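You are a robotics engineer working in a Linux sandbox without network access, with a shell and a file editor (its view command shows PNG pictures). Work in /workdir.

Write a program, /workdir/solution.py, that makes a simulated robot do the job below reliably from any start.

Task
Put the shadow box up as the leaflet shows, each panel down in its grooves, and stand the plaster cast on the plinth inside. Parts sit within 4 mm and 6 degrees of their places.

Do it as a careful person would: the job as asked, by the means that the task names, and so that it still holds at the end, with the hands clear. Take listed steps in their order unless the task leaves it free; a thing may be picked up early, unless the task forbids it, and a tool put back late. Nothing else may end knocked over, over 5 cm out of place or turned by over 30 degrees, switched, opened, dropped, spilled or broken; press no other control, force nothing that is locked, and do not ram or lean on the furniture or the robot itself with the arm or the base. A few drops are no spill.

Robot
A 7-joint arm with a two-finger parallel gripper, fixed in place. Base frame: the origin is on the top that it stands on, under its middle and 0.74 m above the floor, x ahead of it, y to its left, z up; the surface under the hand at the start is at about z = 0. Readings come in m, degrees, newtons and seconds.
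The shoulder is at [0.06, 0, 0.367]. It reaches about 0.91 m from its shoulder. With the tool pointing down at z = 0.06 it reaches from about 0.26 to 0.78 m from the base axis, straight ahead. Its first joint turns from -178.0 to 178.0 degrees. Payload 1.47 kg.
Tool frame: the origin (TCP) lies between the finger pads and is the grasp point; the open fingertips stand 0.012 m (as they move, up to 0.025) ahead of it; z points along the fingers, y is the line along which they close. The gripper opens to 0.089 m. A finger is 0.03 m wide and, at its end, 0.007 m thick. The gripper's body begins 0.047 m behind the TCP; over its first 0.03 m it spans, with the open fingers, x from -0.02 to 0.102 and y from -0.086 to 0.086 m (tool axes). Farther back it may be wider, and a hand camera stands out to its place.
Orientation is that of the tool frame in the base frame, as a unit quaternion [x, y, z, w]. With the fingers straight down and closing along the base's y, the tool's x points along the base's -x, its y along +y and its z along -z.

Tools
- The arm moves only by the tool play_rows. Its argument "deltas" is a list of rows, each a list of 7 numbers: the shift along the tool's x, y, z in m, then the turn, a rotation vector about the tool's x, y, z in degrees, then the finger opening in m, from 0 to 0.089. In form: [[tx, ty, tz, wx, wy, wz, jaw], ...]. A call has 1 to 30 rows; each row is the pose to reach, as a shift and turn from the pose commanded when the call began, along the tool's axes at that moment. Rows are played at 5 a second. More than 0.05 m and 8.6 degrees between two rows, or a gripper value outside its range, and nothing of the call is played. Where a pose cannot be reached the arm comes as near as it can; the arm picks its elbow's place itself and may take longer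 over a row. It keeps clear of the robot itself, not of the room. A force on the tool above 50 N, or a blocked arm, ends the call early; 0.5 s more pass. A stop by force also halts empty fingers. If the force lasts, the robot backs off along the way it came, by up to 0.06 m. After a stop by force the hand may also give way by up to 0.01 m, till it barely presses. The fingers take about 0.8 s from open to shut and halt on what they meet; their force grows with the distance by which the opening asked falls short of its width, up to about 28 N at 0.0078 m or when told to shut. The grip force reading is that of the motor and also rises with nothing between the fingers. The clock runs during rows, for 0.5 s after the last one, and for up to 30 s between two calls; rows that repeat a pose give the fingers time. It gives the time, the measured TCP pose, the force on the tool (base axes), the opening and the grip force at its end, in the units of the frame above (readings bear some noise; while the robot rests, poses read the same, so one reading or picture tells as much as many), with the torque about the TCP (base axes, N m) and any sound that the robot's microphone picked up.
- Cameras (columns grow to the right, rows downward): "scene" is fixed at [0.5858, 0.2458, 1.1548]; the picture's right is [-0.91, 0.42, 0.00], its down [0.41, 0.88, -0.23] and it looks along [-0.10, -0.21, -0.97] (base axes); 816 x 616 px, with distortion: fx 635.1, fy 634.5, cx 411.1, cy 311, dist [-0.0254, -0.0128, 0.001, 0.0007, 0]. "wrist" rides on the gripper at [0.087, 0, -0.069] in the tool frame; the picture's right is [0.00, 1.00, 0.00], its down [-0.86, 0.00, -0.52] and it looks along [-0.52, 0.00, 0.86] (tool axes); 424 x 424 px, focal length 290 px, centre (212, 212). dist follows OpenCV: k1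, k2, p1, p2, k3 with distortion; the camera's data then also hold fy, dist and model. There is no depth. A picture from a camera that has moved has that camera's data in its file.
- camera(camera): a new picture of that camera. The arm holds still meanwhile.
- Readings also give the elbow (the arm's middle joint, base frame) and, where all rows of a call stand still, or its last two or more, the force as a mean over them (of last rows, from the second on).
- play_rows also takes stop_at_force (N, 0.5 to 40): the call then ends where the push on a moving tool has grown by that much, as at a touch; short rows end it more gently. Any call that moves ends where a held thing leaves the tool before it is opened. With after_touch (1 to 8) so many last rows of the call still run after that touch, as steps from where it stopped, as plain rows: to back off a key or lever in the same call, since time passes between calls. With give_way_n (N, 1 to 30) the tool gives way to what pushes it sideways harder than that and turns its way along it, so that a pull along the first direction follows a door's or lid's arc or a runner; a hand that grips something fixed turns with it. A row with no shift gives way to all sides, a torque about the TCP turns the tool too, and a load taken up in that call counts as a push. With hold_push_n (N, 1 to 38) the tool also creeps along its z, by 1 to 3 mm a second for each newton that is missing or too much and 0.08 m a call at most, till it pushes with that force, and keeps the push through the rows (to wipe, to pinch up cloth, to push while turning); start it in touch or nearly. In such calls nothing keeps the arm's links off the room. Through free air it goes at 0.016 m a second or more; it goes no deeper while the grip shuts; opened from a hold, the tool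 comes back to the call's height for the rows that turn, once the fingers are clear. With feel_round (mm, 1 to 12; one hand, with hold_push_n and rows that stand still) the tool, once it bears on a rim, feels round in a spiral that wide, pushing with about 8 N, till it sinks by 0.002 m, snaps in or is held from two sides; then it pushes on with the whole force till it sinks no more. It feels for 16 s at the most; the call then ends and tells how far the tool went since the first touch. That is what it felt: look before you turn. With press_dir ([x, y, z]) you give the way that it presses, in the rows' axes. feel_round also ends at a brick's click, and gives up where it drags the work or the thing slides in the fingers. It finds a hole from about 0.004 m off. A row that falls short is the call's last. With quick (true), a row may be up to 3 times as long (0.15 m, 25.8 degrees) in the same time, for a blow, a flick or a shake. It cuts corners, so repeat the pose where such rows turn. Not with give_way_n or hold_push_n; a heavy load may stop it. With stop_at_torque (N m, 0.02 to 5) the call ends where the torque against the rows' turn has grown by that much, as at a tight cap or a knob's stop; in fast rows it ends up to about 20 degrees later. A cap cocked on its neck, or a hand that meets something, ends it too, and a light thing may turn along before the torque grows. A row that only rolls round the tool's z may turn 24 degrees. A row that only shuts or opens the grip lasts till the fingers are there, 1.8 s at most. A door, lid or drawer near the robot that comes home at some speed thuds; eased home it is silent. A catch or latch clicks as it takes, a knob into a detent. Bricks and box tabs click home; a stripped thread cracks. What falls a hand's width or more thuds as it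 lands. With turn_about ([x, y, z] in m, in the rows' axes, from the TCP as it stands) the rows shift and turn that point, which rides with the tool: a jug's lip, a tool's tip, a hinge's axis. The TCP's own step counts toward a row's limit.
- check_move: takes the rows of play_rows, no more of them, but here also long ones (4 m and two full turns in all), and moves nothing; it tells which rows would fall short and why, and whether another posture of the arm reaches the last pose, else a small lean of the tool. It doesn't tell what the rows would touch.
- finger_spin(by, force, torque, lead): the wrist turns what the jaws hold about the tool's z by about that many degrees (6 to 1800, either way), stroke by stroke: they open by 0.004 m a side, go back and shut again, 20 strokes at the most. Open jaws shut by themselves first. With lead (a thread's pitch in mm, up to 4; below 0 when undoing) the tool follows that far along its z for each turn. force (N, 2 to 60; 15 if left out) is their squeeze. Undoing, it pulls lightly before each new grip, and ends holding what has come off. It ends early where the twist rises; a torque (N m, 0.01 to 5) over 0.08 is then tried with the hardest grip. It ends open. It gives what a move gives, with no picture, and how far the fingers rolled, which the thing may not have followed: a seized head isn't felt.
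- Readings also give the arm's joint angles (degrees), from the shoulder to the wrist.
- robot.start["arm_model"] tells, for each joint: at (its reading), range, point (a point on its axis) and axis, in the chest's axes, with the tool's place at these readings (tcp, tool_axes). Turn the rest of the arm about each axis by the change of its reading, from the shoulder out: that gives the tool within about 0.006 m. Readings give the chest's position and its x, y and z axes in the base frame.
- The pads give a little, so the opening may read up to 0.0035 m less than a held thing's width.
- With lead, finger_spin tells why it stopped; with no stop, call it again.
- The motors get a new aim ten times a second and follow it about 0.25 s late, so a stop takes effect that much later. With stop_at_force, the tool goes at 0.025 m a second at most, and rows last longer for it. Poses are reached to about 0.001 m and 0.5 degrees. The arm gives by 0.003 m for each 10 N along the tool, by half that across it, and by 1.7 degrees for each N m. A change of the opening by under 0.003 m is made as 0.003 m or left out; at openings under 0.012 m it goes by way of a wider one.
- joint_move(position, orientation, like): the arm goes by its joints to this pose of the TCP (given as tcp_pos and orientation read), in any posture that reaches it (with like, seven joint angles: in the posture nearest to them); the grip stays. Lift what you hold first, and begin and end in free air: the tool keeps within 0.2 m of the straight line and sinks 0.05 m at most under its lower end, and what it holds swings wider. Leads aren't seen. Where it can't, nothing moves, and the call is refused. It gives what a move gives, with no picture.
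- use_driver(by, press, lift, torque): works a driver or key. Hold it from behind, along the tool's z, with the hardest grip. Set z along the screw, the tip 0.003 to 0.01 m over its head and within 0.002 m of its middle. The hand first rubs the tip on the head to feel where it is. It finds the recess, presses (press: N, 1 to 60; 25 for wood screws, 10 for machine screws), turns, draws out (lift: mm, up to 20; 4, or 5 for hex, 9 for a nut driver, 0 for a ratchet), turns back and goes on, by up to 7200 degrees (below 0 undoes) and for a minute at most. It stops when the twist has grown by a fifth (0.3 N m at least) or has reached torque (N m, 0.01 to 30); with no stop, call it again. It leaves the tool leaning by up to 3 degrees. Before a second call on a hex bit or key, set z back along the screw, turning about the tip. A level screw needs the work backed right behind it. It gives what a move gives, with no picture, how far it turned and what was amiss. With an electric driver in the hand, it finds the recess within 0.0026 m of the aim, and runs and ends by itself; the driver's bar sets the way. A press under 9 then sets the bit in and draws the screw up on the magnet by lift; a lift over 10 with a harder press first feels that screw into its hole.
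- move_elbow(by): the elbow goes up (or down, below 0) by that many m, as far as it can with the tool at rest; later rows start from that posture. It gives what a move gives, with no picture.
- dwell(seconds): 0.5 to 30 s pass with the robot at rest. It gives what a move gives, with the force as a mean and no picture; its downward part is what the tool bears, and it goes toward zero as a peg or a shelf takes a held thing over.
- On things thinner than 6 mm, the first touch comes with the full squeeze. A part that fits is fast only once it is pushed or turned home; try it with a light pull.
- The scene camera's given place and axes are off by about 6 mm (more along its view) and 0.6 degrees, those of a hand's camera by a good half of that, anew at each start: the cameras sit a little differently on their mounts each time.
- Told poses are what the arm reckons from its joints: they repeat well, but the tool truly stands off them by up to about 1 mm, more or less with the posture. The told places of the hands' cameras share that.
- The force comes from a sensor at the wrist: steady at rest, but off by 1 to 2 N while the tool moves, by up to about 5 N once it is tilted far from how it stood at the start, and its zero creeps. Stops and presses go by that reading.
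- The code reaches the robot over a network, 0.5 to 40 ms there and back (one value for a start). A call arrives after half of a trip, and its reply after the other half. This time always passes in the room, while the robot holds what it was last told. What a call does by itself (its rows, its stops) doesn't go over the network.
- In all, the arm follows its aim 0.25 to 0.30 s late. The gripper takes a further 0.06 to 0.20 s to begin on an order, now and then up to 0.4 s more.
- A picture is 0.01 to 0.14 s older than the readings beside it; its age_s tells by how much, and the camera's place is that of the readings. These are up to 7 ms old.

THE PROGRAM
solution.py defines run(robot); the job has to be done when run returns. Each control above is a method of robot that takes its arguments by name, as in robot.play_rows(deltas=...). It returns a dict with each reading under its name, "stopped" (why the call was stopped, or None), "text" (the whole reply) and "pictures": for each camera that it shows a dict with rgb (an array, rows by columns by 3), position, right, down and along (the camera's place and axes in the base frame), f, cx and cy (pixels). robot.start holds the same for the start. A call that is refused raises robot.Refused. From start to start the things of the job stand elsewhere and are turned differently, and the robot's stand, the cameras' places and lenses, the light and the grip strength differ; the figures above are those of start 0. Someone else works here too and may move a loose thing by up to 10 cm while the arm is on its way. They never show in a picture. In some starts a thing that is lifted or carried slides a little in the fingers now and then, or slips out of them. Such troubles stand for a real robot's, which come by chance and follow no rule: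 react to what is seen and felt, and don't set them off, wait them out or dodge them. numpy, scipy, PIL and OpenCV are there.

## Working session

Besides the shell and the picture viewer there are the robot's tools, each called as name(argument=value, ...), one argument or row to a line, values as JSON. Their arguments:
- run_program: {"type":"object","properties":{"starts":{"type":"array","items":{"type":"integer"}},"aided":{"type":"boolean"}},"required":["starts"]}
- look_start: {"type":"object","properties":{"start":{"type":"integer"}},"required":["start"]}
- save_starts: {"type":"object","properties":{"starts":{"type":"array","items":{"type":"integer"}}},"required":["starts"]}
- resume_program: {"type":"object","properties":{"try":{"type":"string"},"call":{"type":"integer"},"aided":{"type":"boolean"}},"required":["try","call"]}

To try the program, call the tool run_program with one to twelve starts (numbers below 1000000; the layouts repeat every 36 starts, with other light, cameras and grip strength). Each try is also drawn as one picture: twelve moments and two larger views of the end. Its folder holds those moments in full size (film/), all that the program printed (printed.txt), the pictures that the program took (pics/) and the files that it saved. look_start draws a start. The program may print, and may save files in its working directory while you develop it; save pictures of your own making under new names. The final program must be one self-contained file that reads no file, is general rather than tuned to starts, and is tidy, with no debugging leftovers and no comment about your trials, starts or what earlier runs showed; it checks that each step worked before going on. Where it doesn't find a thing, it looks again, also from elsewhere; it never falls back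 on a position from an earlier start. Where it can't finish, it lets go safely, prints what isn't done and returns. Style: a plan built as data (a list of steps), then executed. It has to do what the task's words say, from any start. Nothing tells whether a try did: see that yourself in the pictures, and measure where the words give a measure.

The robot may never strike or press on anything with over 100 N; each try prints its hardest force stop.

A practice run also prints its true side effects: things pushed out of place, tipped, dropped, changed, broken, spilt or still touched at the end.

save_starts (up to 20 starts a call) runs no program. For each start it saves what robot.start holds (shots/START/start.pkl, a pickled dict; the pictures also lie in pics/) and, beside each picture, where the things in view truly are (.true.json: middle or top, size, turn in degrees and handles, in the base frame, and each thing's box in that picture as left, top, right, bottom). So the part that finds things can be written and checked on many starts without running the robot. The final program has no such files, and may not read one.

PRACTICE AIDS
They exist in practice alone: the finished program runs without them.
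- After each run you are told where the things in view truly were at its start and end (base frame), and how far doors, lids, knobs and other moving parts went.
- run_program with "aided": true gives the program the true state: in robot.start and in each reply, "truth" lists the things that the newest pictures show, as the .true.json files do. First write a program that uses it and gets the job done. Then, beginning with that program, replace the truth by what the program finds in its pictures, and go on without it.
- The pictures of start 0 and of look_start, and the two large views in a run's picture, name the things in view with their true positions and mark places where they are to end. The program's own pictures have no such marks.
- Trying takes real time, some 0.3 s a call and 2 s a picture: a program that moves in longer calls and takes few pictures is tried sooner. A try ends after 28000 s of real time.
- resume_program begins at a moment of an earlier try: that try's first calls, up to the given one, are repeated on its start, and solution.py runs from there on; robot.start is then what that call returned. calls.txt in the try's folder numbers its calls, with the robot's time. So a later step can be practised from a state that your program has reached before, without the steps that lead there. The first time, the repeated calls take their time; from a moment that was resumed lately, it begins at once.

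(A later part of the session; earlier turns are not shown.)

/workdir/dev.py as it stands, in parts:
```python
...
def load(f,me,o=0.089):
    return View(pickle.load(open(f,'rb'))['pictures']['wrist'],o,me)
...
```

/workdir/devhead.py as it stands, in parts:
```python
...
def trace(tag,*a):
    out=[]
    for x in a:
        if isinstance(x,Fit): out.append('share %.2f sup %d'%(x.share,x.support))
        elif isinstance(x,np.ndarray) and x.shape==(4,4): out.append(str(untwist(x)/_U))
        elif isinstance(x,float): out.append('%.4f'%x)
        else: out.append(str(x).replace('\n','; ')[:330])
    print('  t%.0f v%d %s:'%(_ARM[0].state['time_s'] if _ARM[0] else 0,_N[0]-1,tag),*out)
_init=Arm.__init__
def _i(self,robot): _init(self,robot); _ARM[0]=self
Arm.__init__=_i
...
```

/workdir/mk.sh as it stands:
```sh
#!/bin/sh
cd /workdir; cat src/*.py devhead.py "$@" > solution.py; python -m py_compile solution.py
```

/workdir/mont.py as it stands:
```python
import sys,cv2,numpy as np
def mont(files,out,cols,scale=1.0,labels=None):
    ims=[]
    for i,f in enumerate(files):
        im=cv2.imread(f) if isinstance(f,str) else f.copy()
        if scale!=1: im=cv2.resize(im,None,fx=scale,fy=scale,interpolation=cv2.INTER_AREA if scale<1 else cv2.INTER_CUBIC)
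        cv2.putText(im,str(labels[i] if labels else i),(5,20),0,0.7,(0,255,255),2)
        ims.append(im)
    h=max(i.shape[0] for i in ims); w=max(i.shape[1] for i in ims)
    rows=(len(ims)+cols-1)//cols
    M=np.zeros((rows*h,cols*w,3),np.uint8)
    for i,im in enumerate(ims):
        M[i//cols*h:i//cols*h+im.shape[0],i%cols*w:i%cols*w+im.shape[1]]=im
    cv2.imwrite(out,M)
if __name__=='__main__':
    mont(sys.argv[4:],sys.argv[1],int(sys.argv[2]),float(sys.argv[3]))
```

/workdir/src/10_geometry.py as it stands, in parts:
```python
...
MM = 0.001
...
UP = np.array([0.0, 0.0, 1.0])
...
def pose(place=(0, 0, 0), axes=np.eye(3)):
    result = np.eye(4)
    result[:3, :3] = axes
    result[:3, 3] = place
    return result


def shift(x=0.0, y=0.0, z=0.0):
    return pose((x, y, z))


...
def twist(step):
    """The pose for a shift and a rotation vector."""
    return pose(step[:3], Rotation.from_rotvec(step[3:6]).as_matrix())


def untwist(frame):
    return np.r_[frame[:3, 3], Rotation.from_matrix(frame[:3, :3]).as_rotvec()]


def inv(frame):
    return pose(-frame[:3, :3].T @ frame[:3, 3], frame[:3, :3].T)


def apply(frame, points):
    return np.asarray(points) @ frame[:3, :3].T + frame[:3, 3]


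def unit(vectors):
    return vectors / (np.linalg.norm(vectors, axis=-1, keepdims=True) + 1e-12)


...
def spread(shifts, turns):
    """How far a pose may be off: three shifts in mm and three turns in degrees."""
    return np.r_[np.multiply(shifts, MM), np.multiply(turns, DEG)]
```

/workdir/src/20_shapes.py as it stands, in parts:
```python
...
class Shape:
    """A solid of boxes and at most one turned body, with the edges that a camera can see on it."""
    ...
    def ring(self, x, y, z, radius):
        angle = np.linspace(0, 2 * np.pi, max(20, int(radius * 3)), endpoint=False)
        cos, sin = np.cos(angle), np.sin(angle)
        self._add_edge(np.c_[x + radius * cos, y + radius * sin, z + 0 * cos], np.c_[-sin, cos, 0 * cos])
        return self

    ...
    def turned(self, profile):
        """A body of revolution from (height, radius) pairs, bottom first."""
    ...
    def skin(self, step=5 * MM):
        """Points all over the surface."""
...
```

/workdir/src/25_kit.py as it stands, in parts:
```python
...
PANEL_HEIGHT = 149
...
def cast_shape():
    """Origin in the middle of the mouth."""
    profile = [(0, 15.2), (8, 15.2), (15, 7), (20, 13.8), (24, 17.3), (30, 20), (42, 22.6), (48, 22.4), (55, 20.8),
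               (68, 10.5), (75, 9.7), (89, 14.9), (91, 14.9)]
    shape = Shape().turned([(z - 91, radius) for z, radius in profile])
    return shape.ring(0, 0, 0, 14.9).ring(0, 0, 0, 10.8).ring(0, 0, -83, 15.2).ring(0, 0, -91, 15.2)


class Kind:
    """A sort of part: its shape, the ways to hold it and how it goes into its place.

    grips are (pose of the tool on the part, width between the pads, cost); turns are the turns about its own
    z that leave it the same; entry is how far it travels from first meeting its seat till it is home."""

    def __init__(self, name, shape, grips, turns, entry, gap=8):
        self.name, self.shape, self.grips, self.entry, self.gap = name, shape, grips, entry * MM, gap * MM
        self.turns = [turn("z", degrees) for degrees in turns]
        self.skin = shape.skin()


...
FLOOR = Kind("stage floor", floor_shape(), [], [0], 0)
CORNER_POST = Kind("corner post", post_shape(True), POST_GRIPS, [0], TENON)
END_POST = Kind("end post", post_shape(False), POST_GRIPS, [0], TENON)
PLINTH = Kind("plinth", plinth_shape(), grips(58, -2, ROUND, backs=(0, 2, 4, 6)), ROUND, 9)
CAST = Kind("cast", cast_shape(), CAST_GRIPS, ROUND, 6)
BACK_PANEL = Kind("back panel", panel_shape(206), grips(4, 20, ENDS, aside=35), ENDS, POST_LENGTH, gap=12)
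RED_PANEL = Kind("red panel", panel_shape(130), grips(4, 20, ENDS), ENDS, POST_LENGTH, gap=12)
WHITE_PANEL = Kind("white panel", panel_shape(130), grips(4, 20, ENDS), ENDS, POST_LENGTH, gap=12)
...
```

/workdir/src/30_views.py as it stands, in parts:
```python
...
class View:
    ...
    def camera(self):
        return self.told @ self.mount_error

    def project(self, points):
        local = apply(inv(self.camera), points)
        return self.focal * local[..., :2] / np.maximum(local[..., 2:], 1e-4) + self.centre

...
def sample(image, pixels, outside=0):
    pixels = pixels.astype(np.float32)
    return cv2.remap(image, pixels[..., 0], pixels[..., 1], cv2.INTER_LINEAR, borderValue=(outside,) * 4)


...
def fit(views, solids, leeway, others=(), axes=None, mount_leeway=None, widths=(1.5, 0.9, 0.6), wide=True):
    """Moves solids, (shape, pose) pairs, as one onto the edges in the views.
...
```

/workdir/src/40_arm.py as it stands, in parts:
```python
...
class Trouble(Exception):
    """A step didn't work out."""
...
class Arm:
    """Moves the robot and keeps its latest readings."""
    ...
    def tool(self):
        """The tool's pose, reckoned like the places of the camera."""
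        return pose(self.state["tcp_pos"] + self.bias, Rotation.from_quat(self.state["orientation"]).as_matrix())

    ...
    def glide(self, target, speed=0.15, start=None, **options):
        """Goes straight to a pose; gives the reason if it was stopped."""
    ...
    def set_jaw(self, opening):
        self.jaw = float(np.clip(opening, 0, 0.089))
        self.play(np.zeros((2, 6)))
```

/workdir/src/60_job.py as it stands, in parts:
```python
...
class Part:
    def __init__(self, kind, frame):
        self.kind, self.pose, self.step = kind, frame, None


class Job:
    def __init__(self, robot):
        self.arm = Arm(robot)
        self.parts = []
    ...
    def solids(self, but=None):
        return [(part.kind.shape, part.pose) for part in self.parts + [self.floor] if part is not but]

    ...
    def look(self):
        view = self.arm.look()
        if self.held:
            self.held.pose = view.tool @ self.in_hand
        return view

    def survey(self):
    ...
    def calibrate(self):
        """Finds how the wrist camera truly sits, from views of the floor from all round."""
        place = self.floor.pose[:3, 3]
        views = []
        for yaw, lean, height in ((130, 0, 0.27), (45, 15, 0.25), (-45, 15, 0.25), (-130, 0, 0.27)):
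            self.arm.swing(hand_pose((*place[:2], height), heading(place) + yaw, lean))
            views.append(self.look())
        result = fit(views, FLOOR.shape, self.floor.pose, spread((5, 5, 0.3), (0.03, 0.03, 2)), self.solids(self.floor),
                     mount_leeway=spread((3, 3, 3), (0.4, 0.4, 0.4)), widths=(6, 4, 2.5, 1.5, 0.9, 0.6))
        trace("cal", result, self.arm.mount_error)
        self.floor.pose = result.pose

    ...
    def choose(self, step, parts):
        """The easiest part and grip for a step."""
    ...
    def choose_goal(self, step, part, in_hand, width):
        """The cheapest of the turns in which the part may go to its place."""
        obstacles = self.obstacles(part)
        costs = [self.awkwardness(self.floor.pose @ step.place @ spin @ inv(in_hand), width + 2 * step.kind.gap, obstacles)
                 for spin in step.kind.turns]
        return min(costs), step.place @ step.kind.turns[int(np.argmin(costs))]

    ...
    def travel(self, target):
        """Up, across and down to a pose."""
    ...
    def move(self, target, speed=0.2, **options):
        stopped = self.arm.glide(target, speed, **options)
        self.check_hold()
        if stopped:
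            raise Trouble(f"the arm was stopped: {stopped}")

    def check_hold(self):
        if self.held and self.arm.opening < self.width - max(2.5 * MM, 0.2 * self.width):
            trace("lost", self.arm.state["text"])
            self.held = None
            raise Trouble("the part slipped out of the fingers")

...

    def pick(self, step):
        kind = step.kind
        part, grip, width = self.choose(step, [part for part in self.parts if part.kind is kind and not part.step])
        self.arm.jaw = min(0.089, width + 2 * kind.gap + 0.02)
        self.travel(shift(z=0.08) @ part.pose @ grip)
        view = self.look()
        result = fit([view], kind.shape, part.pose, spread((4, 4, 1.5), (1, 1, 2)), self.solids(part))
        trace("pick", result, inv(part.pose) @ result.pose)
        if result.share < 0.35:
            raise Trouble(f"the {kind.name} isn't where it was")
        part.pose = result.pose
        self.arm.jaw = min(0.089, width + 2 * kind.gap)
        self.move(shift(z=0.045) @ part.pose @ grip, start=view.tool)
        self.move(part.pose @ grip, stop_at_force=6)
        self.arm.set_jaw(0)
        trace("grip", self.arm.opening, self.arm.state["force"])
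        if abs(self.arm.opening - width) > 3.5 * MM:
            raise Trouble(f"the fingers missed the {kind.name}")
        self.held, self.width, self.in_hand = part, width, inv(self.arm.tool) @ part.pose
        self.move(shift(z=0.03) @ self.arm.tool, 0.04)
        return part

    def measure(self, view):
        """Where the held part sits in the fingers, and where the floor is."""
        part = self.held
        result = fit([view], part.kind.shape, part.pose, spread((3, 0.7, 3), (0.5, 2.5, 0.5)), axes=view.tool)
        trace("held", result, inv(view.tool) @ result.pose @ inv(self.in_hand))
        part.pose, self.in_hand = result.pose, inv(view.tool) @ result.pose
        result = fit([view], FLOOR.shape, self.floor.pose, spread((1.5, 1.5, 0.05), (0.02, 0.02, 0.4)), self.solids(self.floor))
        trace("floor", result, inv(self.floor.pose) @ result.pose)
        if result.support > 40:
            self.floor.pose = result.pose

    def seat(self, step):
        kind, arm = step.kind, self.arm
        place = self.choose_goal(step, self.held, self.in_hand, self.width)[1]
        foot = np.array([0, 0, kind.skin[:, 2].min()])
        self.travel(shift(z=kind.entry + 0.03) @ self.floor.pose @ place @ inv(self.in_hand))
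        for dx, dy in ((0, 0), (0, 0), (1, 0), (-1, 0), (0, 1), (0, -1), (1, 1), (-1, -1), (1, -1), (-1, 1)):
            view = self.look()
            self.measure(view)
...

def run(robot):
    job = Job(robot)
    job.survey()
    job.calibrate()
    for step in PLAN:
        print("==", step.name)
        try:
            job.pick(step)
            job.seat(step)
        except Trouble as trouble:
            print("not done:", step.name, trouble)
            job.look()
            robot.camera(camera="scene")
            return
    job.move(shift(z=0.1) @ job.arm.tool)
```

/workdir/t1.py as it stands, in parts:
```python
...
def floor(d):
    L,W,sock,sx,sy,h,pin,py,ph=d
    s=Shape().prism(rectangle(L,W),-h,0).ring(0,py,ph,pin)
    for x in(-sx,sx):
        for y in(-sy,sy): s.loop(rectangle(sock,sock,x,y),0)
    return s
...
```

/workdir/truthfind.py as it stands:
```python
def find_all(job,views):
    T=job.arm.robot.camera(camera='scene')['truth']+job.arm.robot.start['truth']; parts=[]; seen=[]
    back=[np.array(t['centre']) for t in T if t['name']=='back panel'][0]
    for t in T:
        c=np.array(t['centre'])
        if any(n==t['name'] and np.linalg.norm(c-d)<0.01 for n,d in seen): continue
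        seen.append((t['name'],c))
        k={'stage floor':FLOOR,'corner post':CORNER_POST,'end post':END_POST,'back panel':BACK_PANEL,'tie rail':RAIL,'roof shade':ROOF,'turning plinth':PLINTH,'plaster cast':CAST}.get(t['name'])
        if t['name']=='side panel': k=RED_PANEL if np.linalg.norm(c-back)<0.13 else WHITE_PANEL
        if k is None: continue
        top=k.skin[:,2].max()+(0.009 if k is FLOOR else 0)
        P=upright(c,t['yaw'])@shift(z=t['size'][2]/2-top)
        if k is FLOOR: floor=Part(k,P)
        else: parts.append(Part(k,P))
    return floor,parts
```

View /workdir/tmp/a.png

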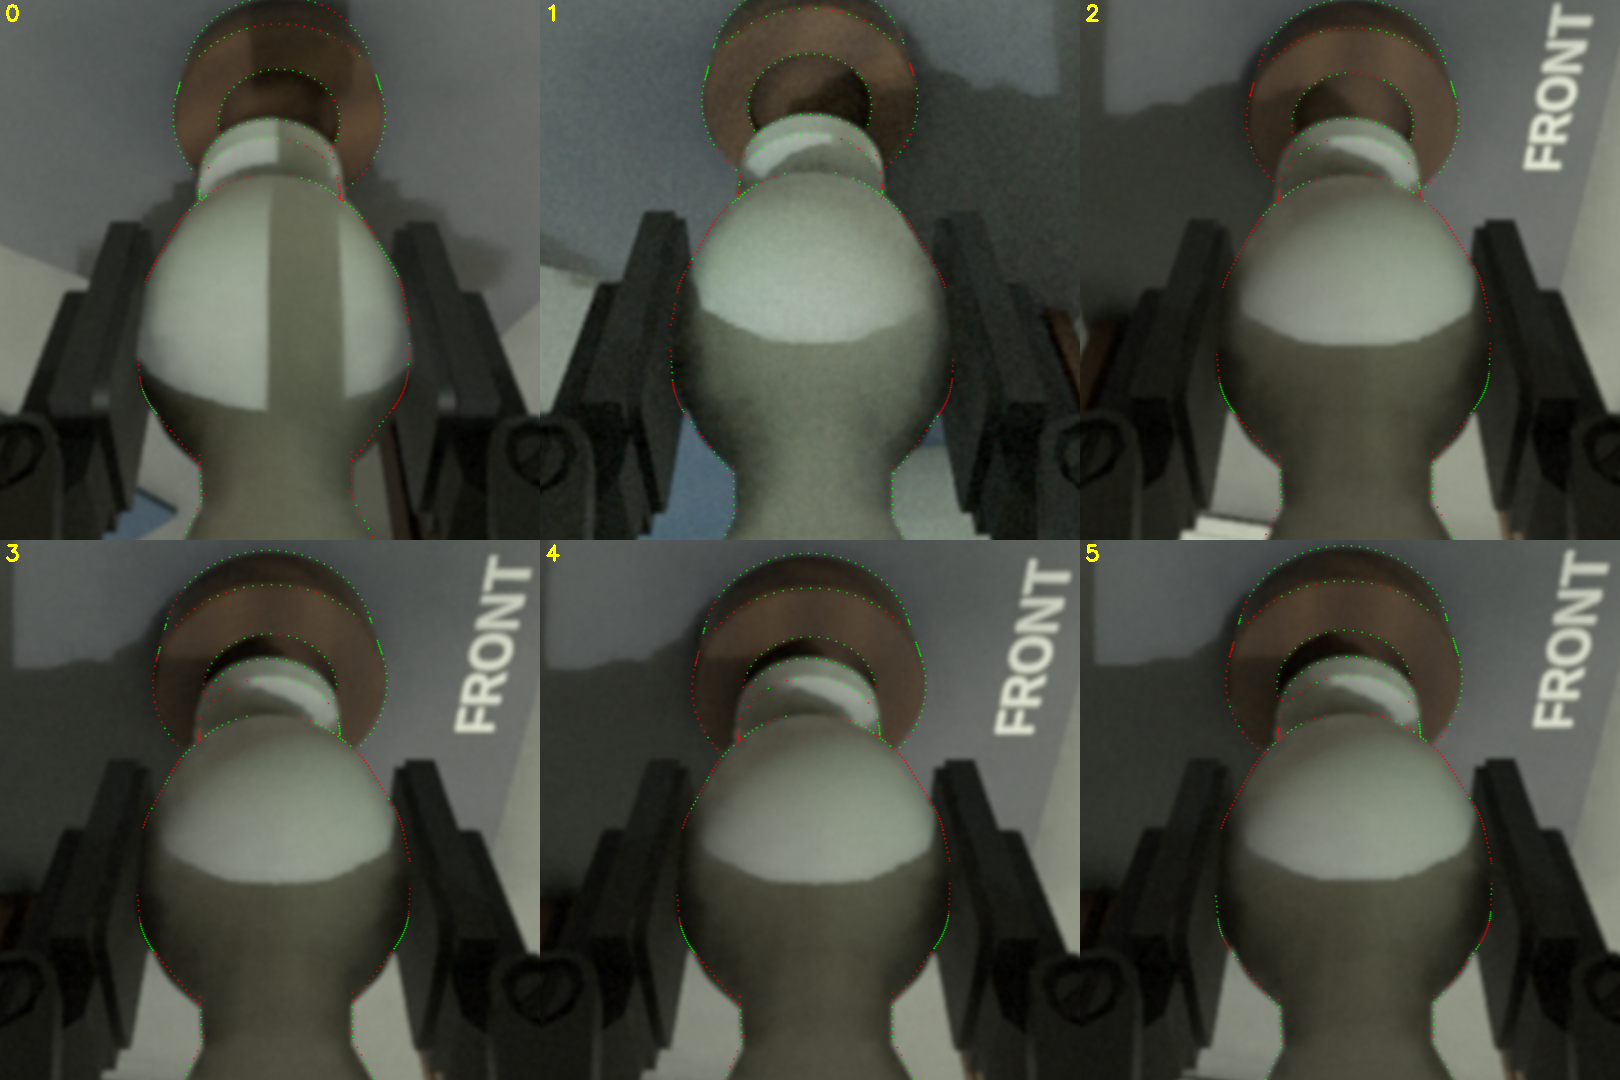

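```bash
cd /workdir && python - <<'EOF'
s=open('src/25_kit.py').read()
old=s[s.index("    profile = [(0, 15.2)"):s.index("class Kind:")]
new='''    profile = [(0, 15.4), (8, 15.4), (15, 7), (20, 13.5), (24, 17), (30, 19.7), (42, 22.2), (48, 22), (55, 20.5),
               (68, 10.4), (75, 9.6), (89, 14.9), (91, 14.9)]
    shape = Shape().turned([(z - 91, radius) for z, radius in profile])
    return shape.ring(0, 0, 0, 14.9).ring(0, 0, 0, 10.8).ring(0, 0, -83, 15.4).ring(0, 0, -91, 15.4)


'''
s=s.replace(old,new)
open('src/25_kit.py','w').write(s)

s=open('src/60_job.py').read()
s=s.replace('''        self.kind, self.pose, self.step = kind, frame, None
''','''        self.kind, self.pose, self.step = kind, frame, None

    @property
    def solid(self):
        return self.kind.shape, self.pose
''')
s=s.replace("return [(part.kind.shape, part.pose) for part in self.parts + [self.floor] if part is not but]","return [part.solid for part in self.parts + [self.floor] if part is not but]")
s=s.replace("fit(views, FLOOR.shape, self.floor.pose,","fit(views, [self.floor.solid],")
old=s[s.index("    def pick(self, step):"):s.index("def run(robot):")]
new='''    def pick(self, step):
        kind = step.kind
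        part, grip, width = self.choose(step, [part for part in self.parts if part.kind is kind and not part.step])
        self.arm.jaw = min(0.089, width + 2 * kind.gap + 0.02)
        self.travel(shift(z=0.1) @ part.pose @ grip)
        views = []
        for height, leeway in ((0.04, spread((4, 4, 1.5), (1, 1, 2))), (0, spread((2, 2, 2), (1, 1, 1)))):
            views.append(self.look())
            result = fit(views, [part.solid], leeway, self.solids(part))
            trace("pick", result, inv(part.pose) @ result.pose)
            if result.share < 0.35:
                raise Trouble(f"the {kind.name} isn't where it was")
            part.pose = result.pose
            self.arm.jaw = min(0.089, width + 2 * kind.gap)
            self.move(shift(z=height) @ part.pose @ grip, **({} if height else {"stop_at_force": 6}))
        self.arm.set_jaw(0)
        trace("grip", self.arm.opening, self.arm.state["force"])
        if abs(self.arm.opening - width) > 3.5 * MM:
            raise Trouble(f"the fingers missed the {kind.name}")
        slip = untwist(inv(self.arm.tool) @ part.pose @ grip) * [1, 0, 1, 0, 1, 0]
        self.held, self.width, self.in_hand = part, width, twist(slip) @ inv(grip)
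        self.move(shift(z=0.03) @ self.arm.tool, 0.04)
        return part

    def measure(self, view, z_leeway):
        """Where the held part sits in the fingers."""
        part = self.held
        if part.kind in (BACK_PANEL, RED_PANEL, WHITE_PANEL):
            result = fit([view], [part.solid], spread((0.01, 0.7, 0.01), (0.4, 0.01, 0.4)), axes=view.tool)
            trace("side", result, inv(view.tool) @ result.move @ view.tool)
            part.pose = result.pose
            part.pose = panel_in_hand(view, part, z_leeway)
            trace("ends", inv(view.tool) @ part.pose @ inv(self.in_hand))
        else:
            result = fit([view], [part.solid], spread((3, 0.7, z_leeway), (0.5, 2.5, 0.5)), axes=view.tool)
            trace("held", result, inv(view.tool) @ result.move @ view.tool)
            part.pose = result.pose
        self.in_hand = inv(view.tool) @ part.pose

    def sight(self, view, step):
        """Where the floor stands as this view shows it, judged by all that is built on it."""
        built = [self.floor] + [part for part in self.parts if part.step]
        others = [part.solid for part in self.parts if not part.step]
        result = fit([view], [part.solid for part in built], spread((1.5, 1.5, 0.05), (0.02, 0.02, 0.4)), others)
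        trace("built", result, inv(self.floor.pose) @ result.pose)
        for part in built[1:]:
            if part.kind in (CORNER_POST, END_POST, PLINTH):
                r = fit([view], [(part.kind.shape, result.move @ part.pose)], spread((0.6, 0.6, 0.01), (0.01, 0.01, 0.01)),
                        self.solids(part), axes=result.pose, wide=False)
                if r.support > 15:
                    trace("   " + part.step.name, r, untwist(inv(result.pose) @ r.move @ result.pose)[:2] / MM)
                    if step.kind is CAST and part.kind is PLINTH:
                        plinth = r.move @ result.pose
        return plinth if step.kind is CAST else result.pose

    def seat(self, step):
        kind, arm = step.kind, self.arm
        place = self.choose_goal(step, self.held, self.in_hand, self.width)[1]
        foot = np.array([0, 0, kind.skin[:, 2].min()])
        aside = np.eye(4)
        if kind in (BACK_PANEL, RED_PANEL, WHITE_PANEL):
            aside = pose(-0.04 * unit(place[:3, 3] * [1, 1, 0]) + 0.01 * UP)
        z_leeway = 2
        for attempt in range(10):
            lookout = shift(z=kind.entry + 0.02) @ self.floor.pose @ aside @ place @ inv(self.in_hand)
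            self.move(lookout, 0.08) if attempt else self.travel(lookout)
            view = self.look()
            self.measure(view, z_leeway)
            dx, dy = ((0, 0), (0, 0), (0, 0), (1, 0), (-1, 0), (0, 1), (0, -1), (1, 1), (-1, -1), (0, 0))[attempt]
            goal = self.sight(view, step) @ place @ shift(dx * MM, dy * MM)

            def miss():
                return apply(goal, foot) - apply(arm.tool @ self.in_hand, foot)

            if aside[2, 3]:
                self.move(shift(z=kind.entry + 0.03) @ goal @ inv(self.in_hand), 0.08)
                self.look()
            self.move(shift(z=kind.entry + 0.006) @ goal @ inv(self.in_hand), 0.04)
            trace("above", miss() / MM)
            blocked = arm.glide(pose(miss() + max(-0.002, kind.entry - 0.008) * UP) @ arm.tool, 0.01, stop_at_force=3)
            self.check_hold()
            trace("enter", miss() / MM, arm.state["force"], bool(arm.state["stopped"]))
            if not blocked:
                arm.glide(shift(z=miss()[2] - 0.003) @ arm.tool, 0.025, stop_at_force=6)
                self.check_hold()
                trace("home", miss() / MM, arm.state["force"], bool(arm.state["stopped"]))
            short = -miss()[2]
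            if short < min(0.005, kind.entry * 0.45):
                break
            if abs(short - kind.entry) < 0.008:
                self.in_hand = inv(arm.tool) @ shift(z=kind.entry + 0.0003 - short) @ arm.tool @ self.in_hand
                z_leeway = 0.1
            self.move(shift(z=miss()[2] + kind.entry + 0.02) @ arm.tool, 0.05)
        else:
            raise Trouble(f"the {kind.name} doesn't go into its place")
        part, self.held = self.held, None
        part.pose, part.step = self.floor.pose @ place, step
        arm.set_jaw(self.width + 2 * kind.gap)
        self.move(shift(z=0.07) @ arm.tool, 0.1)
        view = self.look()
        result = fit([view], [(kind.shape, goal)], spread((2, 2, 2), (1, 1, 1)), self.solids(part))
        trace("check", result, inv(goal) @ result.pose)


def panel_in_hand(view, part, z_leeway):
    """A held panel is seen edge on: its pose follows from where its near end begins and ends in the picture."""
    half = part.kind.skin[:, 0].max() * np.sign(part.pose[:3, 0] @ view.tool[:3, 0])
    rows, misses = [], []
    for z in (-PANEL_HEIGHT * MM, 0):
        corner = apply(part.pose, [half, 0, z])
        pixel = view.project(corner)
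        width = abs(view.project(corner + 2 * MM * part.pose[:3, 1]) - pixel)[0]
        steps = np.arange(-30, 30.1, 0.5)

        def strip(columns):
            return sample(view.light, pixel + np.stack(np.meshgrid(columns, steps), -1)).mean(1)

        signal = strip(np.linspace(-0.4, 0.4, 5) * width)
        if z:
            signal = np.linalg.norm(signal - strip(np.array([-1, 1]) * (width + 3)), axis=1, keepdims=True)
            slope = gaussian_filter1d(signal, 3, axis=0, order=1)[:, 0]
        else:
            slope = np.linalg.norm(gaussian_filter1d(signal, 3, axis=0, order=1), axis=1)
        misses.append(steps[np.argmax(slope * np.exp(-0.5 * (steps / 25) ** 2))])
        rows.append([(view.project(apply(view.tool @ twist(step) @ inv(view.tool), corner)) - pixel)[1]
                     for step in np.diag(spread((1.5, 0, z_leeway), (0, 2, 0)))])
    trace("corners", np.array(misses))
    rows = np.array(rows)
    step = rows.T @ np.linalg.solve(rows @ rows.T + np.diag([0.3, 2.0]) ** 2, misses)
    return view.tool @ twist(step * spread((1.5, 0, z_leeway), (0, 2, 0))) @ inv(view.tool) @ part.pose


'''
s=s.replace(old,new)
s=s.replace('''            job.look()
            robot.camera(camera="scene")
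            return''','''            job.look()
            return''')
open('src/60_job.py','w').write(s)

s=open('devhead.py').read()
s=s.replace('''    return v
Arm.look=_look''','''    T=r.get('truth')
    if T and J.held:
        k=J.held.kind; P=v.tool@J.in_hand; c=apply(P,(k.skin.max(0)+k.skin.min(0))/2)
        t=min(T,key=lambda t:np.linalg.norm(c-t['centre'])); trace('TRUTH',t['name'],(apply(inv(v.tool),t['centre'])-apply(inv(v.tool),c))/MM,t['tilt'])
    return v
Arm.look=_look
_LOG=[]
class _Rob:
    def __init__(s,r): s.r=r; s.start=r.start; s.Refused=r.Refused
    def __getattr__(s,n):
        def f(**k):
            x=getattr(s.r,n)(**k)
            if n!='camera':
                _LOG.append((n,k,{a:b for a,b in x.items() if a not in('pictures','truth')})); pickle.dump(_LOG,open('log.pkl','wb'))
            return x
        return f
''').replace("def _i(self,robot): _init(self,robot)","def _i(self,robot): _init(self,_Rob(robot))")
open('devhead.py','w').write(s)
EOF
./mk.sh truthfind.py
```

```text
(no output)
```

run_program(
  starts=[0,6,9],
  aided=true,
)

```text
start 0: the program ran to its end; ended at 245 s after 171 calls; force stops 0; side effects: none; picture: runs/012_start0/film.png
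truly, at the start (base frame, m): stage floor middle [0.412, 0.066, 0.014], turned 59.0 degrees; corner post middle [0.797, -0.126, 0.099], turned 136.0 degrees; corner post middle [0.707, -0.219, 0.099], turned 136.0 degrees; end post middle [0.752, -0.173, 0.099], turned 136.0 degrees; end post middle [0.661, -0.265, 0.099], turned 136.0 degrees; back panel middle [0.104, 0.353, 0.083], turned -137.0 degrees; side panel middle [0.166, 0.287, 0.083], turned -137.0 degrees; side panel middle [0.227, 0.221, 0.083], turned -137.0 degrees; tie rail middle [0.7, -0.138, 0.011], turned 46.0 degrees; tie rail middle [0.643, -0.115, 0.011], turned -134.0 degrees; roof shade middle [0.575, -0.076, 0.017], turned -134.0 degrees; turning plinth middle [0.35, 0.37, 0.017], turned 143.0 degrees; plaster cast middle [0.222, 0.497, 0.052], turned 5.0 degrees; leaflet middle [0.289, -0.328, 0.133], turned 134.0 degrees; parts board middle [0.639, -0.139, 0.011], turned 136.0 degrees
truly, at the end (base frame, m): stage floor middle [0.412, 0.066, 0.014], turned 59.0 degrees; corner post middle [0.293, 0.009, 0.096], turned 59.0 degrees; corner post middle [0.406, 0.197, 0.096], turned -30.0 degrees; end post middle [0.529, 0.124, 0.096], turned -121.0 degrees; end post middle [0.417, -0.066, 0.096], turned -121.0 degrees; back panel middle [0.245, 0.374, 0.077], turned -151.0 degrees; side panel middle [0.167, 0.286, 0.082], turned -137.0 degrees; side panel middle [0.227, 0.221, 0.083], turned -137.0 degrees; tie rail middle [0.7, -0.138, 0.011], turned 46.0 degrees; tie rail middle [0.643, -0.115, 0.011], turned -134.0 degrees; roof shade middle [0.575, -0.076, 0.017], turned -134.0 degrees; turning plinth middle [0.421, 0.06, 0.029], turned 75.0 degrees; plaster cast middle [0.421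, 0.06, 0.08], turned -60.0 degrees; parts board middle [0.193, 0.316, 0.014], turned 133.0 degrees

  t191 v31 choose: 0.0004 [  0.     0.   -38.   173.87  46.59   0.  ]
  t200 v32 pick: share 0.76 sup 85 [-1.6   1.61  1.2   0.13 -0.27 -0.01]
  t201 v33 pick: share 0.69 sup 189 [-0.13 -0.06 -0.34 -0.08  0.16 -0.  ]
  t206 v33 grip: 0.0457 [0.2, -0.3, 0.4]
  t213 v34 TRUTH: plaster cast [ 0.01 -0.25  0.85] 1
  t213 v34 held: share 0.47 sup 90 [ 2.1  -0.41 -1.87 -0.17 -2.04 -0.01]
  t213 v34 built: share 0.57 sup 220 [-0.12  1.16 -0.1  -0.01  0.01 -0.05]
  t213 v34    back left post: share 0.64 sup 51 [0.01 0.21]
  t213 v34    back right post: share 0.75 sup 79 [-0.05  0.17]
  t213 v34    front right post: share 0.87 sup 16 [ 0.08 -0.21]
  t213 v34    plinth: share 0.61 sup 54 [ 0.49 -1.01]
  t214 v34 above: [  0.24  -0.48 -12.21]
  t216 v34 enter: [-0.32  1.12 -3.31] [0.3, -0.6, -0.1] True
  t218 v35 TRUTH: plaster cast [-2.05  0.61  6.38] 1
  t218 v35 held: share 0.41 sup 74 [ 2.28  0.01  0.15 -0.05 -1.84 -0.  ]
  t218 v35 built: share 0.69 sup 226 [-0.02  1.05 -0.04 -0.   -0.01 -0.07]
  t218 v35    back left post: share 0.62 sup 38 [0.04 0.24]
  t218 v35    back right post: share 0.76 sup 65 [0.   0.25]
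  t218 v35    plinth: share 0.70 sup 57 [-0.07 -0.2 ]
  t220 v35 above: [  0.03   0.27 -12.6 ]
  t221 v35 enter: [  0.55   0.67 -12.1 ] [0.3, 0.0, -0.8] True
  t223 v36 TRUTH: plaster cast [-3.89  0.68  0.44] 0
  t223 v36 held: share 0.44 sup 83 [-4.33  0.08 -0.11 -0.04  0.35 -0.  ]
  t223 v36 built: share 0.65 sup 305 [ 0.16  0.87 -0.06 -0.01 -0.01 -0.05]
  t223 v36    back left post: share 0.63 sup 43 [0.12 0.43]
  t223 v36    back right post: share 0.75 sup 69 [-0.    0.24]
  t223 v36    plinth: share 0.65 sup 57 [-0.1   0.02]
  t224 v36 above: [ -1.1   -1.01 -12.32]
  t227 v36 enter: [ 0.03  0.46 -0.22] [0.2, -0.1, 0.2] True
  t229 v37 check: share 0.74 sup 86 [ 0.62  0.    1.76 -0.01 -0.22  0.  ]
== back panel
  t229 v37 choose: 0.0004 [-35.   0. -20.   0. 180.   0.]
  t234 v38 pick: share 0.48 sup 83 [ 1.34  0.93 -1.18 -1.94 -0.26  0.25]
  t236 v39 pick: share 0.54 sup 181 [ 0.3   0.07 -1.79  0.2  -0.41  0.12]
  t240 v39 grip: 0.0040 [0.0, 0.0, 0.2]
  t245 v39 lost: time_s: 244.7; tcp_pos: [0.281, 0.3011, 0.3597]; orientation: [0.908, 0.419, -0.003, -0.014]; force: [0.7, -0.6, -0.2]; wrist_torque: [0.05, 0.01, 0.01]; opening: 0.0; gripper_force: 21.1; joint angles: [52.4, -20.1, 0.4, 131.7, 1.9, 67.9, 2.6]; elbow: [0.0291, -0.0401, 0.6599]; chest position: [-0.0, -0.0, 0.3669]; chest axes: 
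not done: back panel the part slipped out of the fingers

start 6: the program ran to its end; ended at 106 s after 66 calls; force stops 0; side effects: none; picture: runs/012_start6/film.png
truly, at the start (base frame, m): stage floor middle [0.368, -0.227, 0.014], turned -23.0 degrees; corner post middle [0.492, -0.634, 0.099], turned 90.0 degrees; corner post middle [0.362, -0.634, 0.099], turned 90.0 degrees; end post middle [0.427, -0.634, 0.099], turned 90.0 degrees; end post middle [0.297, -0.633, 0.099], turned 90.0 degrees; back panel middle [0.33, 0.151, 0.083], turned 179.0 degrees; side panel middle [0.329, 0.061, 0.083], turned 179.0 degrees; side panel middle [0.328, -0.029, 0.083], turned 179.0 degrees; tie rail middle [0.363, -0.573, 0.011], turned 165.0 degrees; tie rail middle [0.392, -0.516, 0.011], turned 180.0 degrees; roof shade middle [0.373, -0.44, 0.017], turned 180.0 degrees; turning plinth middle [0.456, -0.029, 0.017], turned -143.0 degrees; plaster cast middle [0.501, 0.117, 0.052], turned -31.0 degrees; leaflet middle [-0.014, -0.441, 0.133], turned 106.0 degrees; parts board middle [0.372, -0.53, 0.011], turned 90.0 degrees
truly, at the end (base frame, m): stage floor middle [0.368, -0.227, 0.014], turned -23.0 degrees; corner post middle [0.497, -0.204, 0.096], turned -113.0 degrees; corner post middle [0.295, -0.118, 0.096], turned -23.0 degrees; end post middle [0.427, -0.634, 0.099], turned 90.0 degrees; end post middle [0.298, -0.734, 0.019], turned -89.0 degrees; back panel middle [0.33, 0.151, 0.083], turned 179.0 degrees; side panel middle [0.329, 0.061, 0.083], turned 179.0 degrees; side panel middle [0.328, -0.029, 0.083], turned 179.0 degrees; tie rail middle [0.363, -0.573, 0.011], turned 165.0 degrees; tie rail middle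 [0.392, -0.516, 0.011], turned 180.0 degrees; roof shade middle [0.373, -0.44, 0.017], turned 180.0 degrees; turning plinth middle [0.456, -0.029, 0.017], turned -143.0 degrees; plaster cast middle [0.501, 0.117, 0.052], turned -31.0 degrees; parts board middle [0.372, -0.53, 0.011], turned 90.0 degrees; leaflet middle [-0.014, -0.441, 0.133], turned 106.0 degrees
  t23 v7 cal: share 0.70 sup 915 [-0.81 -2.08  0.03  0.22 -0.15 -0.07]
== back left post
  t23 v7 choose: 2.6437 [   0.      0.    -15.    120.95 -120.95   12.71]
  t36 v8 pick: share 0.71 sup 71 [-1.01  0.94  0.7   0.06 -0.12  0.11]
  t37 v9 pick: share 0.75 sup 191 [-0.03  0.17 -0.53 -0.02  0.09 -0.08]
  t41 v9 grip: 0.0241 [0.2, 0.1, 0.4]
  t51 v10 TRUTH: corner post [-0.71 -0.49 -0.22] 1
  t51 v10 held: share 0.69 sup 117 [-1.89  0.23  1.1  -0.42  0.83  0.19]
  t51 v10 built: share 0.72 sup 109 [ 0.05  0.12 -0.01 -0.   -0.   -0.28]
  t52 v10 above: [ -0.22  -0.29 -20.82]
  t54 v10 enter: [-0.22 -0.09 -5.52] [-0.3, 0.7, 0.0] False
  t56 v10 home: [-0.22  0.01  1.38] [-0.1, 0.4, 0.6] True
  t58 v11 check: share 0.76 sup 88 [ 0.36  0.4  -0.28 -0.25  0.01  0.4 ]
== back right post
  t58 v11 choose: 2.9939 [   0.    0.  -15.   -0. -150.   -0.]
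  t68 v12 pick: share 0.85 sup 53 [-0.42  1.36 -1.96  0.2   0.2   0.34]
  t69 v13 pick: share 0.78 sup 116 [ 0.23 -0.22  0.52 -0.06 -0.   -0.17]
  t72 v13 grip: 0.0241 [0.6, 0.1, 0.8]
  t81 v14 TRUTH: corner post [ 2.33 -0.66 -0.55] 0
  t81 v14 held: share 0.72 sup 64 [-0.15  0.37 -0.3   0.25  0.    0.34]
  t81 v14 built: share 0.69 sup 18 [ 0.42  0.37 -0.    0.    0.   -0.17]
  t82 v14 above: [  0.03  -0.33 -19.28]
  t84 v14 enter: [ 0.33 -0.43 -6.28] [0.3, -0.3, 0.1] False
  t86 v14 home: [ 0.13 -0.43  1.42] [0.5, 0.4, 1.0] True
  t88 v15 check: share 0.81 sup 55 [0.27 0.22 0.45 0.1  0.06 0.62]
== front left post
  t88 v15 choose: 0.2871 [   0.      0.    -15.    127.28 -127.28   -0.  ]
  t98 v16 pick: share 0.88 sup 105 [-1.48  0.98 -0.16 -0.07 -0.11  0.06]
  t99 v17 pick: share 0.83 sup 260 [-0.1   0.02 -0.01  0.04 -0.01 -0.15]
  t103 v17 grip: 0.0241 [0.3, 0.6, 0.4]
  t106 v17 lost: time_s: 105.7; tcp_pos: [0.2869, -0.6141, 0.3279]; orientation: [1.0, 0.0, 0.0, -0.001]; force: [0.2, 0.0, 0.3]; wrist_torque: [0.01, 0.02, 0.0]; opening: 0.0; gripper_force: 15.1; joint angles: [-68.8, 40.0, -1.6, 60.0, 1.0, 80.1, -70.2]; elbow: [0.1409, -0.2141, 0.558]; joints allow a turn about the tool's z of: [260.0, -110.0
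not done: front left post the part slipped out of the fingers

start 9: the program ran to its end; ended at 221 s after 147 calls; force stops 0; side effects: none; picture: runs/012_start9/film.png
truly, at the start (base frame, m): stage floor middle [0.379, -0.108, 0.014], turned 18.0 degrees; corner post middle [0.448, -0.532, 0.099], turned 85.0 degrees; corner post middle [0.319, -0.52, 0.099], turned 85.0 degrees; end post middle [0.384, -0.526, 0.099], turned 85.0 degrees; end post middle [0.254, -0.514, 0.099], turned 85.0 degrees; back panel middle [0.315, 0.258, 0.083], turned 180.0 degrees; side panel middle [0.315, 0.168, 0.083], turned 180.0 degrees; side panel middle [0.315, 0.078, 0.083], turned 180.0 degrees; tie rail middle [0.32, -0.466, 0.011], turned -3.0 degrees; tie rail middle [0.36, -0.405, 0.011], turned 175.0 degrees; roof shade middle [0.347, -0.328, 0.017], turned 175.0 degrees; turning plinth middle [0.504, 0.166, 0.017], turned 67.0 degrees; plaster cast middle [0.489, 0.287, 0.052], turned -148.0 degrees; parts board middle [0.339, -0.417, 0.011], turned 85.0 degrees; leaflet middle [-0.027, -0.406, 0.133], turned 94.0 degrees
truly, at the end (base frame, m): stage floor middle [0.38, -0.108, 0.014], turned 18.0 degrees; corner post middle [0.461, -0.005, 0.096], turned -72.0 degrees; corner post middle [0.252, -0.074, 0.096], turned 18.0 degrees; end post middle [0.298, -0.211, 0.096], turned -162.0 degrees; end post middle [0.507, -0.142, 0.096], turned -162.0 degrees; back panel middle [0.334, 0.258, 0.093], turned -179.0 degrees; side panel middle [0.315, 0.167, 0.083], turned 180.0 degrees; side panel middle [0.315, 0.077, 0.083], turned 180.0 degrees; tie rail middle [0.32, -0.466, 0.011], turned -3.0 degrees; tie rail middle [0.36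, -0.405, 0.011], turned 175.0 degrees; roof shade middle [0.347, -0.328, 0.017], turned 175.0 degrees; turning plinth middle [0.384, -0.119, 0.029], turned 95.0 degrees; plaster cast middle [0.384, -0.12, 0.08], turned -22.0 degrees; parts board middle [0.355, 0.17, 0.014], turned 90.0 degrees
9 sup 196 [ 0.13 -0.21  0.7   0.25 -0.78 -0.  ]
  t156 v25 grip: 0.0572 [0.7, 0.4, 3.2]
  t163 v26 TRUTH: turning plinth [3.97 0.18 3.72] 0
  t163 v26 held: share 0.55 sup 87 [ 1.31  0.47  3.71  0.64  1.43 -0.01]
  t163 v26 built: share 0.85 sup 121 [-0.57  0.02  0.04  0.    0.    0.05]
  t165 v26 above: [ -0.47   0.77 -14.64]
  t166 v26 enter: [-0.17 -0.27 -1.54] [0.8, -2.3, 0.3] False
  t167 v26 home: [ 0.18 -0.34 -0.25] [0.5, -1.2, 0.7] True
  t170 v27 check: share 0.66 sup 85 [ 0.23 -0.04 -0.08 -0.32 -0.57 -0.01]
== plaster cast
  t170 v27 choose: 0.0010 [  0.     0.   -38.    46.59 173.87   0.  ]
  t182 v28 pick: share 0.71 sup 83 [ 0.07  0.35  1.73  0.1   0.29 -0.02]
  t183 v29 pick: share 0.63 sup 178 [ 0.66 -0.19 -1.36  0.03 -0.01  0.  ]
  t187 v29 grip: 0.0452 [0.2, 0.2, 0.3]
  t196 v30 TRUTH: plaster cast [-1.1   1.42  1.1 ] 1
  t196 v30 held: share 0.54 sup 93 [ 2.64  0.49 -2.47  0.85 -1.87  0.04]
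  t196 v30 built: share 0.65 sup 185 [ 0.27 -0.3  -0.11  0.01  0.02  0.03]
  t196 v30    front left post: share 0.87 sup 62 [ 0.08 -0.08]
  t196 v30    front right post: share 0.92 sup 28 [-0.12 -0.11]
  t196 v30    plinth: share 0.75 sup 67 [-0.04  0.9 ]
  t197 v30 above: [ -0.29  -0.17 -11.67]
  t198 v30 enter: [-0.49 -0.37 -9.47] [-0.7, 0.4, 0.5] True
  t200 v31 TRUTH: plaster cast [-3.27  1.27  0.08] 2
  t200 v31 held: share 0.37 sup 66 [-2.53 -0.02 -0.13  0.02  1.81  0.  ]
  t200 v31 built: share 0.66 sup 193 [ 0.59 -0.3  -0.11  0.01  0.03 -0.03]
  t200 v31    front left post: share 0.87 sup 61 [ 0.1 -0.2]
  t200 v31    front right post: share 0.90 sup 27 [-0.11 -0.16]
  t200 v31    plinth: share 0.75 sup 66 [-0.17  0.66]
  t201 v31 above: [ -0.44   0.35 -12.1 ]
  t204 v31 enter: [ 0.06  0.55 -0.9 ] [-0.1, -0.4, 0.3] True
  t206 v32 check: share 0.71 sup 88 [ 0.17 -0.11  1.48 -0.04  0.29 -0.  ]
== back panel
  t206 v32 choose: 0.0009 [-35.   0. -20.   0. 180.   0.]
  t213 v33 pick: share 0.55 sup 91 [-1.6   2.97 -2.56  0.06 -0.96 -0.44]
  t214 v34 pick: share 0.65 sup 239 [ 2.61 -0.15 -0.58 -1.95  0.77  0.35]
  t218 v34 grip: 0.0040 [-0.2, 1.0, 0.0]
  t221 v34 lost: time_s: 221.1; tcp_pos: [0.3496, 0.2549, 0.3582]; orientation: [1.0, 0.0, -0.003, -0.015]; force: [-0.2, -0.6, 0.1]; wrist_torque: [0.09, -0.04, -0.02]; opening: 0.0; gripper_force: 21.3; joint angles: [38.7, -17.9, 1.7, 130.2, 2.2, 66.9, 39.4]; elbow: [0.028, -0.0242, 0.6621]; chest position: [-0.0, 0.0002, 0.367]; chest axes: 
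not done: back panel the part slipped out of the fingers
```

```bash
cd /workdir && python - <<'EOF'
import pickle,numpy as np
for s in (0,6,9):
    L=pickle.load(open(f'runs/012_start{s}/log.pkl','rb'))
    print('start',s)
    for n,k,x in L[-4:]:
        print(' ',n,len(k.get('deltas',[])),np.round(k['deltas'][-1],3) if 'deltas' in k else '',x['time_s'],x['tcp_pos'],x['force'],x['wrist_torque'],x['opening'],x['gripper_force'],x['stopped'])
    print(L[-1][2]['text'][-420:]); print(L[-1][2].keys())
EOF
python mont.py tmp/a.png 3 1.2 $(for s in 0 6 9; do ls runs/012_start$s/pics/*wrist.png | tail -2 | head -1; done) $(for s in 0 6 9; do ls runs/012_start$s/pics/*wrist.png | tail -1; done)
```

```text
start 0
  play_rows 2 [0. 0. 0. 0. 0. 0. 0.] 240.1 [0.1287, 0.3754, 0.1337] [0.0, 0.0, 0.2] [-0.01, 0.05, -0.01] 0.004 25.5 None
  play_rows 4 [-0.    -0.001 -0.03   0.     0.     0.     0.   ] 241.5 [0.1291, 0.3755, 0.164] [0.3, 0.0, -1.1] [0.02, 0.03, -0.01] 0.004 26.0 None
  play_rows 5 [-0.002 -0.005 -0.195  0.     0.     0.     0.   ] 243.1 [0.1296, 0.3752, 0.3586] [0.4, 0.2, -0.5] [-0.01, 0.04, 0.0] 0.004 25.4 None
  joint_move 0  244.7 [0.281, 0.3011, 0.3597] [0.7, -0.6, -0.2] [0.05, 0.01, 0.01] 0.0 21.1 the held thing left the tool; the commanded pose is now the measured one
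, 0.419, -0.003, -0.014]
force: [0.7, -0.6, -0.2]
wrist_torque: [0.05, 0.01, 0.01]
opening: 0.0
gripper_force: 21.1
joint angles: [52.4, -20.1, 0.4, 131.7, 1.9, 67.9, 2.6]
elbow: [0.0291, -0.0401, 0.6599]
chest position: [-0.0, -0.0, 0.3669]
chest axes: [[1.0, -0.0003, -0.0001], [0.0003, 1.0, 0.0001], [0.0001, -0.0001, 1.0]]
heard: thud
stopped: the held thing left the tool; the commanded pose is now the measured one
dict_keys(['stopped', 'text', 'time_s', 'tcp_pos', 'orientation', 'force', 'wrist_torque', 'opening', 'gripper_force', 'joint angles', 'elbow', 'chest position', 'chest axes', 'heard'])
start 6
  play_rows 1 [ 0.     0.     0.04   0.346 -0.202  0.082  0.04 ] 101.3 [0.2967, -0.6344, 0.157] [-0.1, 0.3, 0.3] [-0.04, -0.02, 0.0] 0.0403 0.1 None
  play_rows 2 [0. 0. 0. 0. 0. 0. 0.] 102.7 [0.2967, -0.6344, 0.1569] [0.3, 0.6, 0.4] [-0.06, 0.03, 0.0] 0.0241 21.2 None
  play_rows 4 [-0.   -0.   -0.03  0.    0.    0.    0.  ] 104.0 [0.2966, -0.6345, 0.1866] [-0.2, 0.2, -0.5] [-0.02, -0.03, 0.0] 0.0241 21.4 None
  play_rows 5 [-0.013 -0.028 -0.193  0.     0.     0.     0.   ] 105.7 [0.2869, -0.6141, 0.3279] [0.2, 0.0, 0.3] [0.01, 0.02, 0.0] 0.0 15.1 stopped in row 4: the held thing left the tool; the commanded pose is now the measured one
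[0.2, 0.0, 0.3]
wrist_torque: [0.01, 0.02, 0.0]
opening: 0.0
gripper_force: 15.1
joint angles: [-68.8, 40.0, -1.6, 60.0, 1.0, 80.1, -70.2]
elbow: [0.1409, -0.2141, 0.558]
joints allow a turn about the tool's z of: [260.0, -110.0]
chest position: [-0.0, 0.0, 0.3668]
chest axes: [[1.0, 0.0, 0.0], [0.0, 1.0, 0.0], [0.0, 0.0, 1.0]]
stopped in row 4: the held thing left the tool; the commanded pose is now the measured one
dict_keys(['stopped', 'text', 'time_s', 'tcp_pos', 'orientation', 'force', 'wrist_torque', 'opening', 'gripper_force', 'joint angles', 'elbow', "joints allow a turn about the tool's z of", 'chest position', 'chest axes', 'stopped in row 4'])
start 9
  play_rows 2 [0. 0. 0. 0. 0. 0. 0.] 217.5 [0.3502, 0.2558, 0.1334] [-0.2, 1.0, 0.0] [0.2, -0.01, 0.02] 0.004 25.8 None
  play_rows 4 [-0.    -0.001 -0.03   0.     0.     0.     0.   ] 218.9 [0.3498, 0.255, 0.1638] [-0.3, -0.5, -0.5] [0.08, -0.09, -0.02] 0.004 26.2 None
  play_rows 5 [-0.001 -0.005 -0.194  0.     0.     0.     0.   ] 220.4 [0.3495, 0.255, 0.358] [0.1, -0.1, -0.3] [0.03, 0.01, -0.02] 0.0016 1.0 None
  joint_move 0  221.1 [0.3496, 0.2549, 0.3582] [-0.2, -0.6, 0.1] [0.09, -0.04, -0.02] 0.0 21.3 the held thing left the tool; the commanded pose is now the measured one
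2]
orientation: [1.0, 0.0, -0.003, -0.015]
force: [-0.2, -0.6, 0.1]
wrist_torque: [0.09, -0.04, -0.02]
opening: 0.0
gripper_force: 21.3
joint angles: [38.7, -17.9, 1.7, 130.2, 2.2, 66.9, 39.4]
elbow: [0.028, -0.0242, 0.6621]
chest position: [-0.0, 0.0002, 0.367]
chest axes: [[1.0, 0.0, 0.0], [0.0, 1.0, 0.0], [0.0, 0.0, 1.0]]
heard: thud
stopped: the held thing left the tool; the commanded pose is now the measured one
dict_keys(['stopped', 'text', 'time_s', 'tcp_pos', 'orientation', 'force', 'wrist_torque', 'opening', 'gripper_force', 'joint angles', 'elbow', 'chest position', 'chest axes', 'heard'])
```

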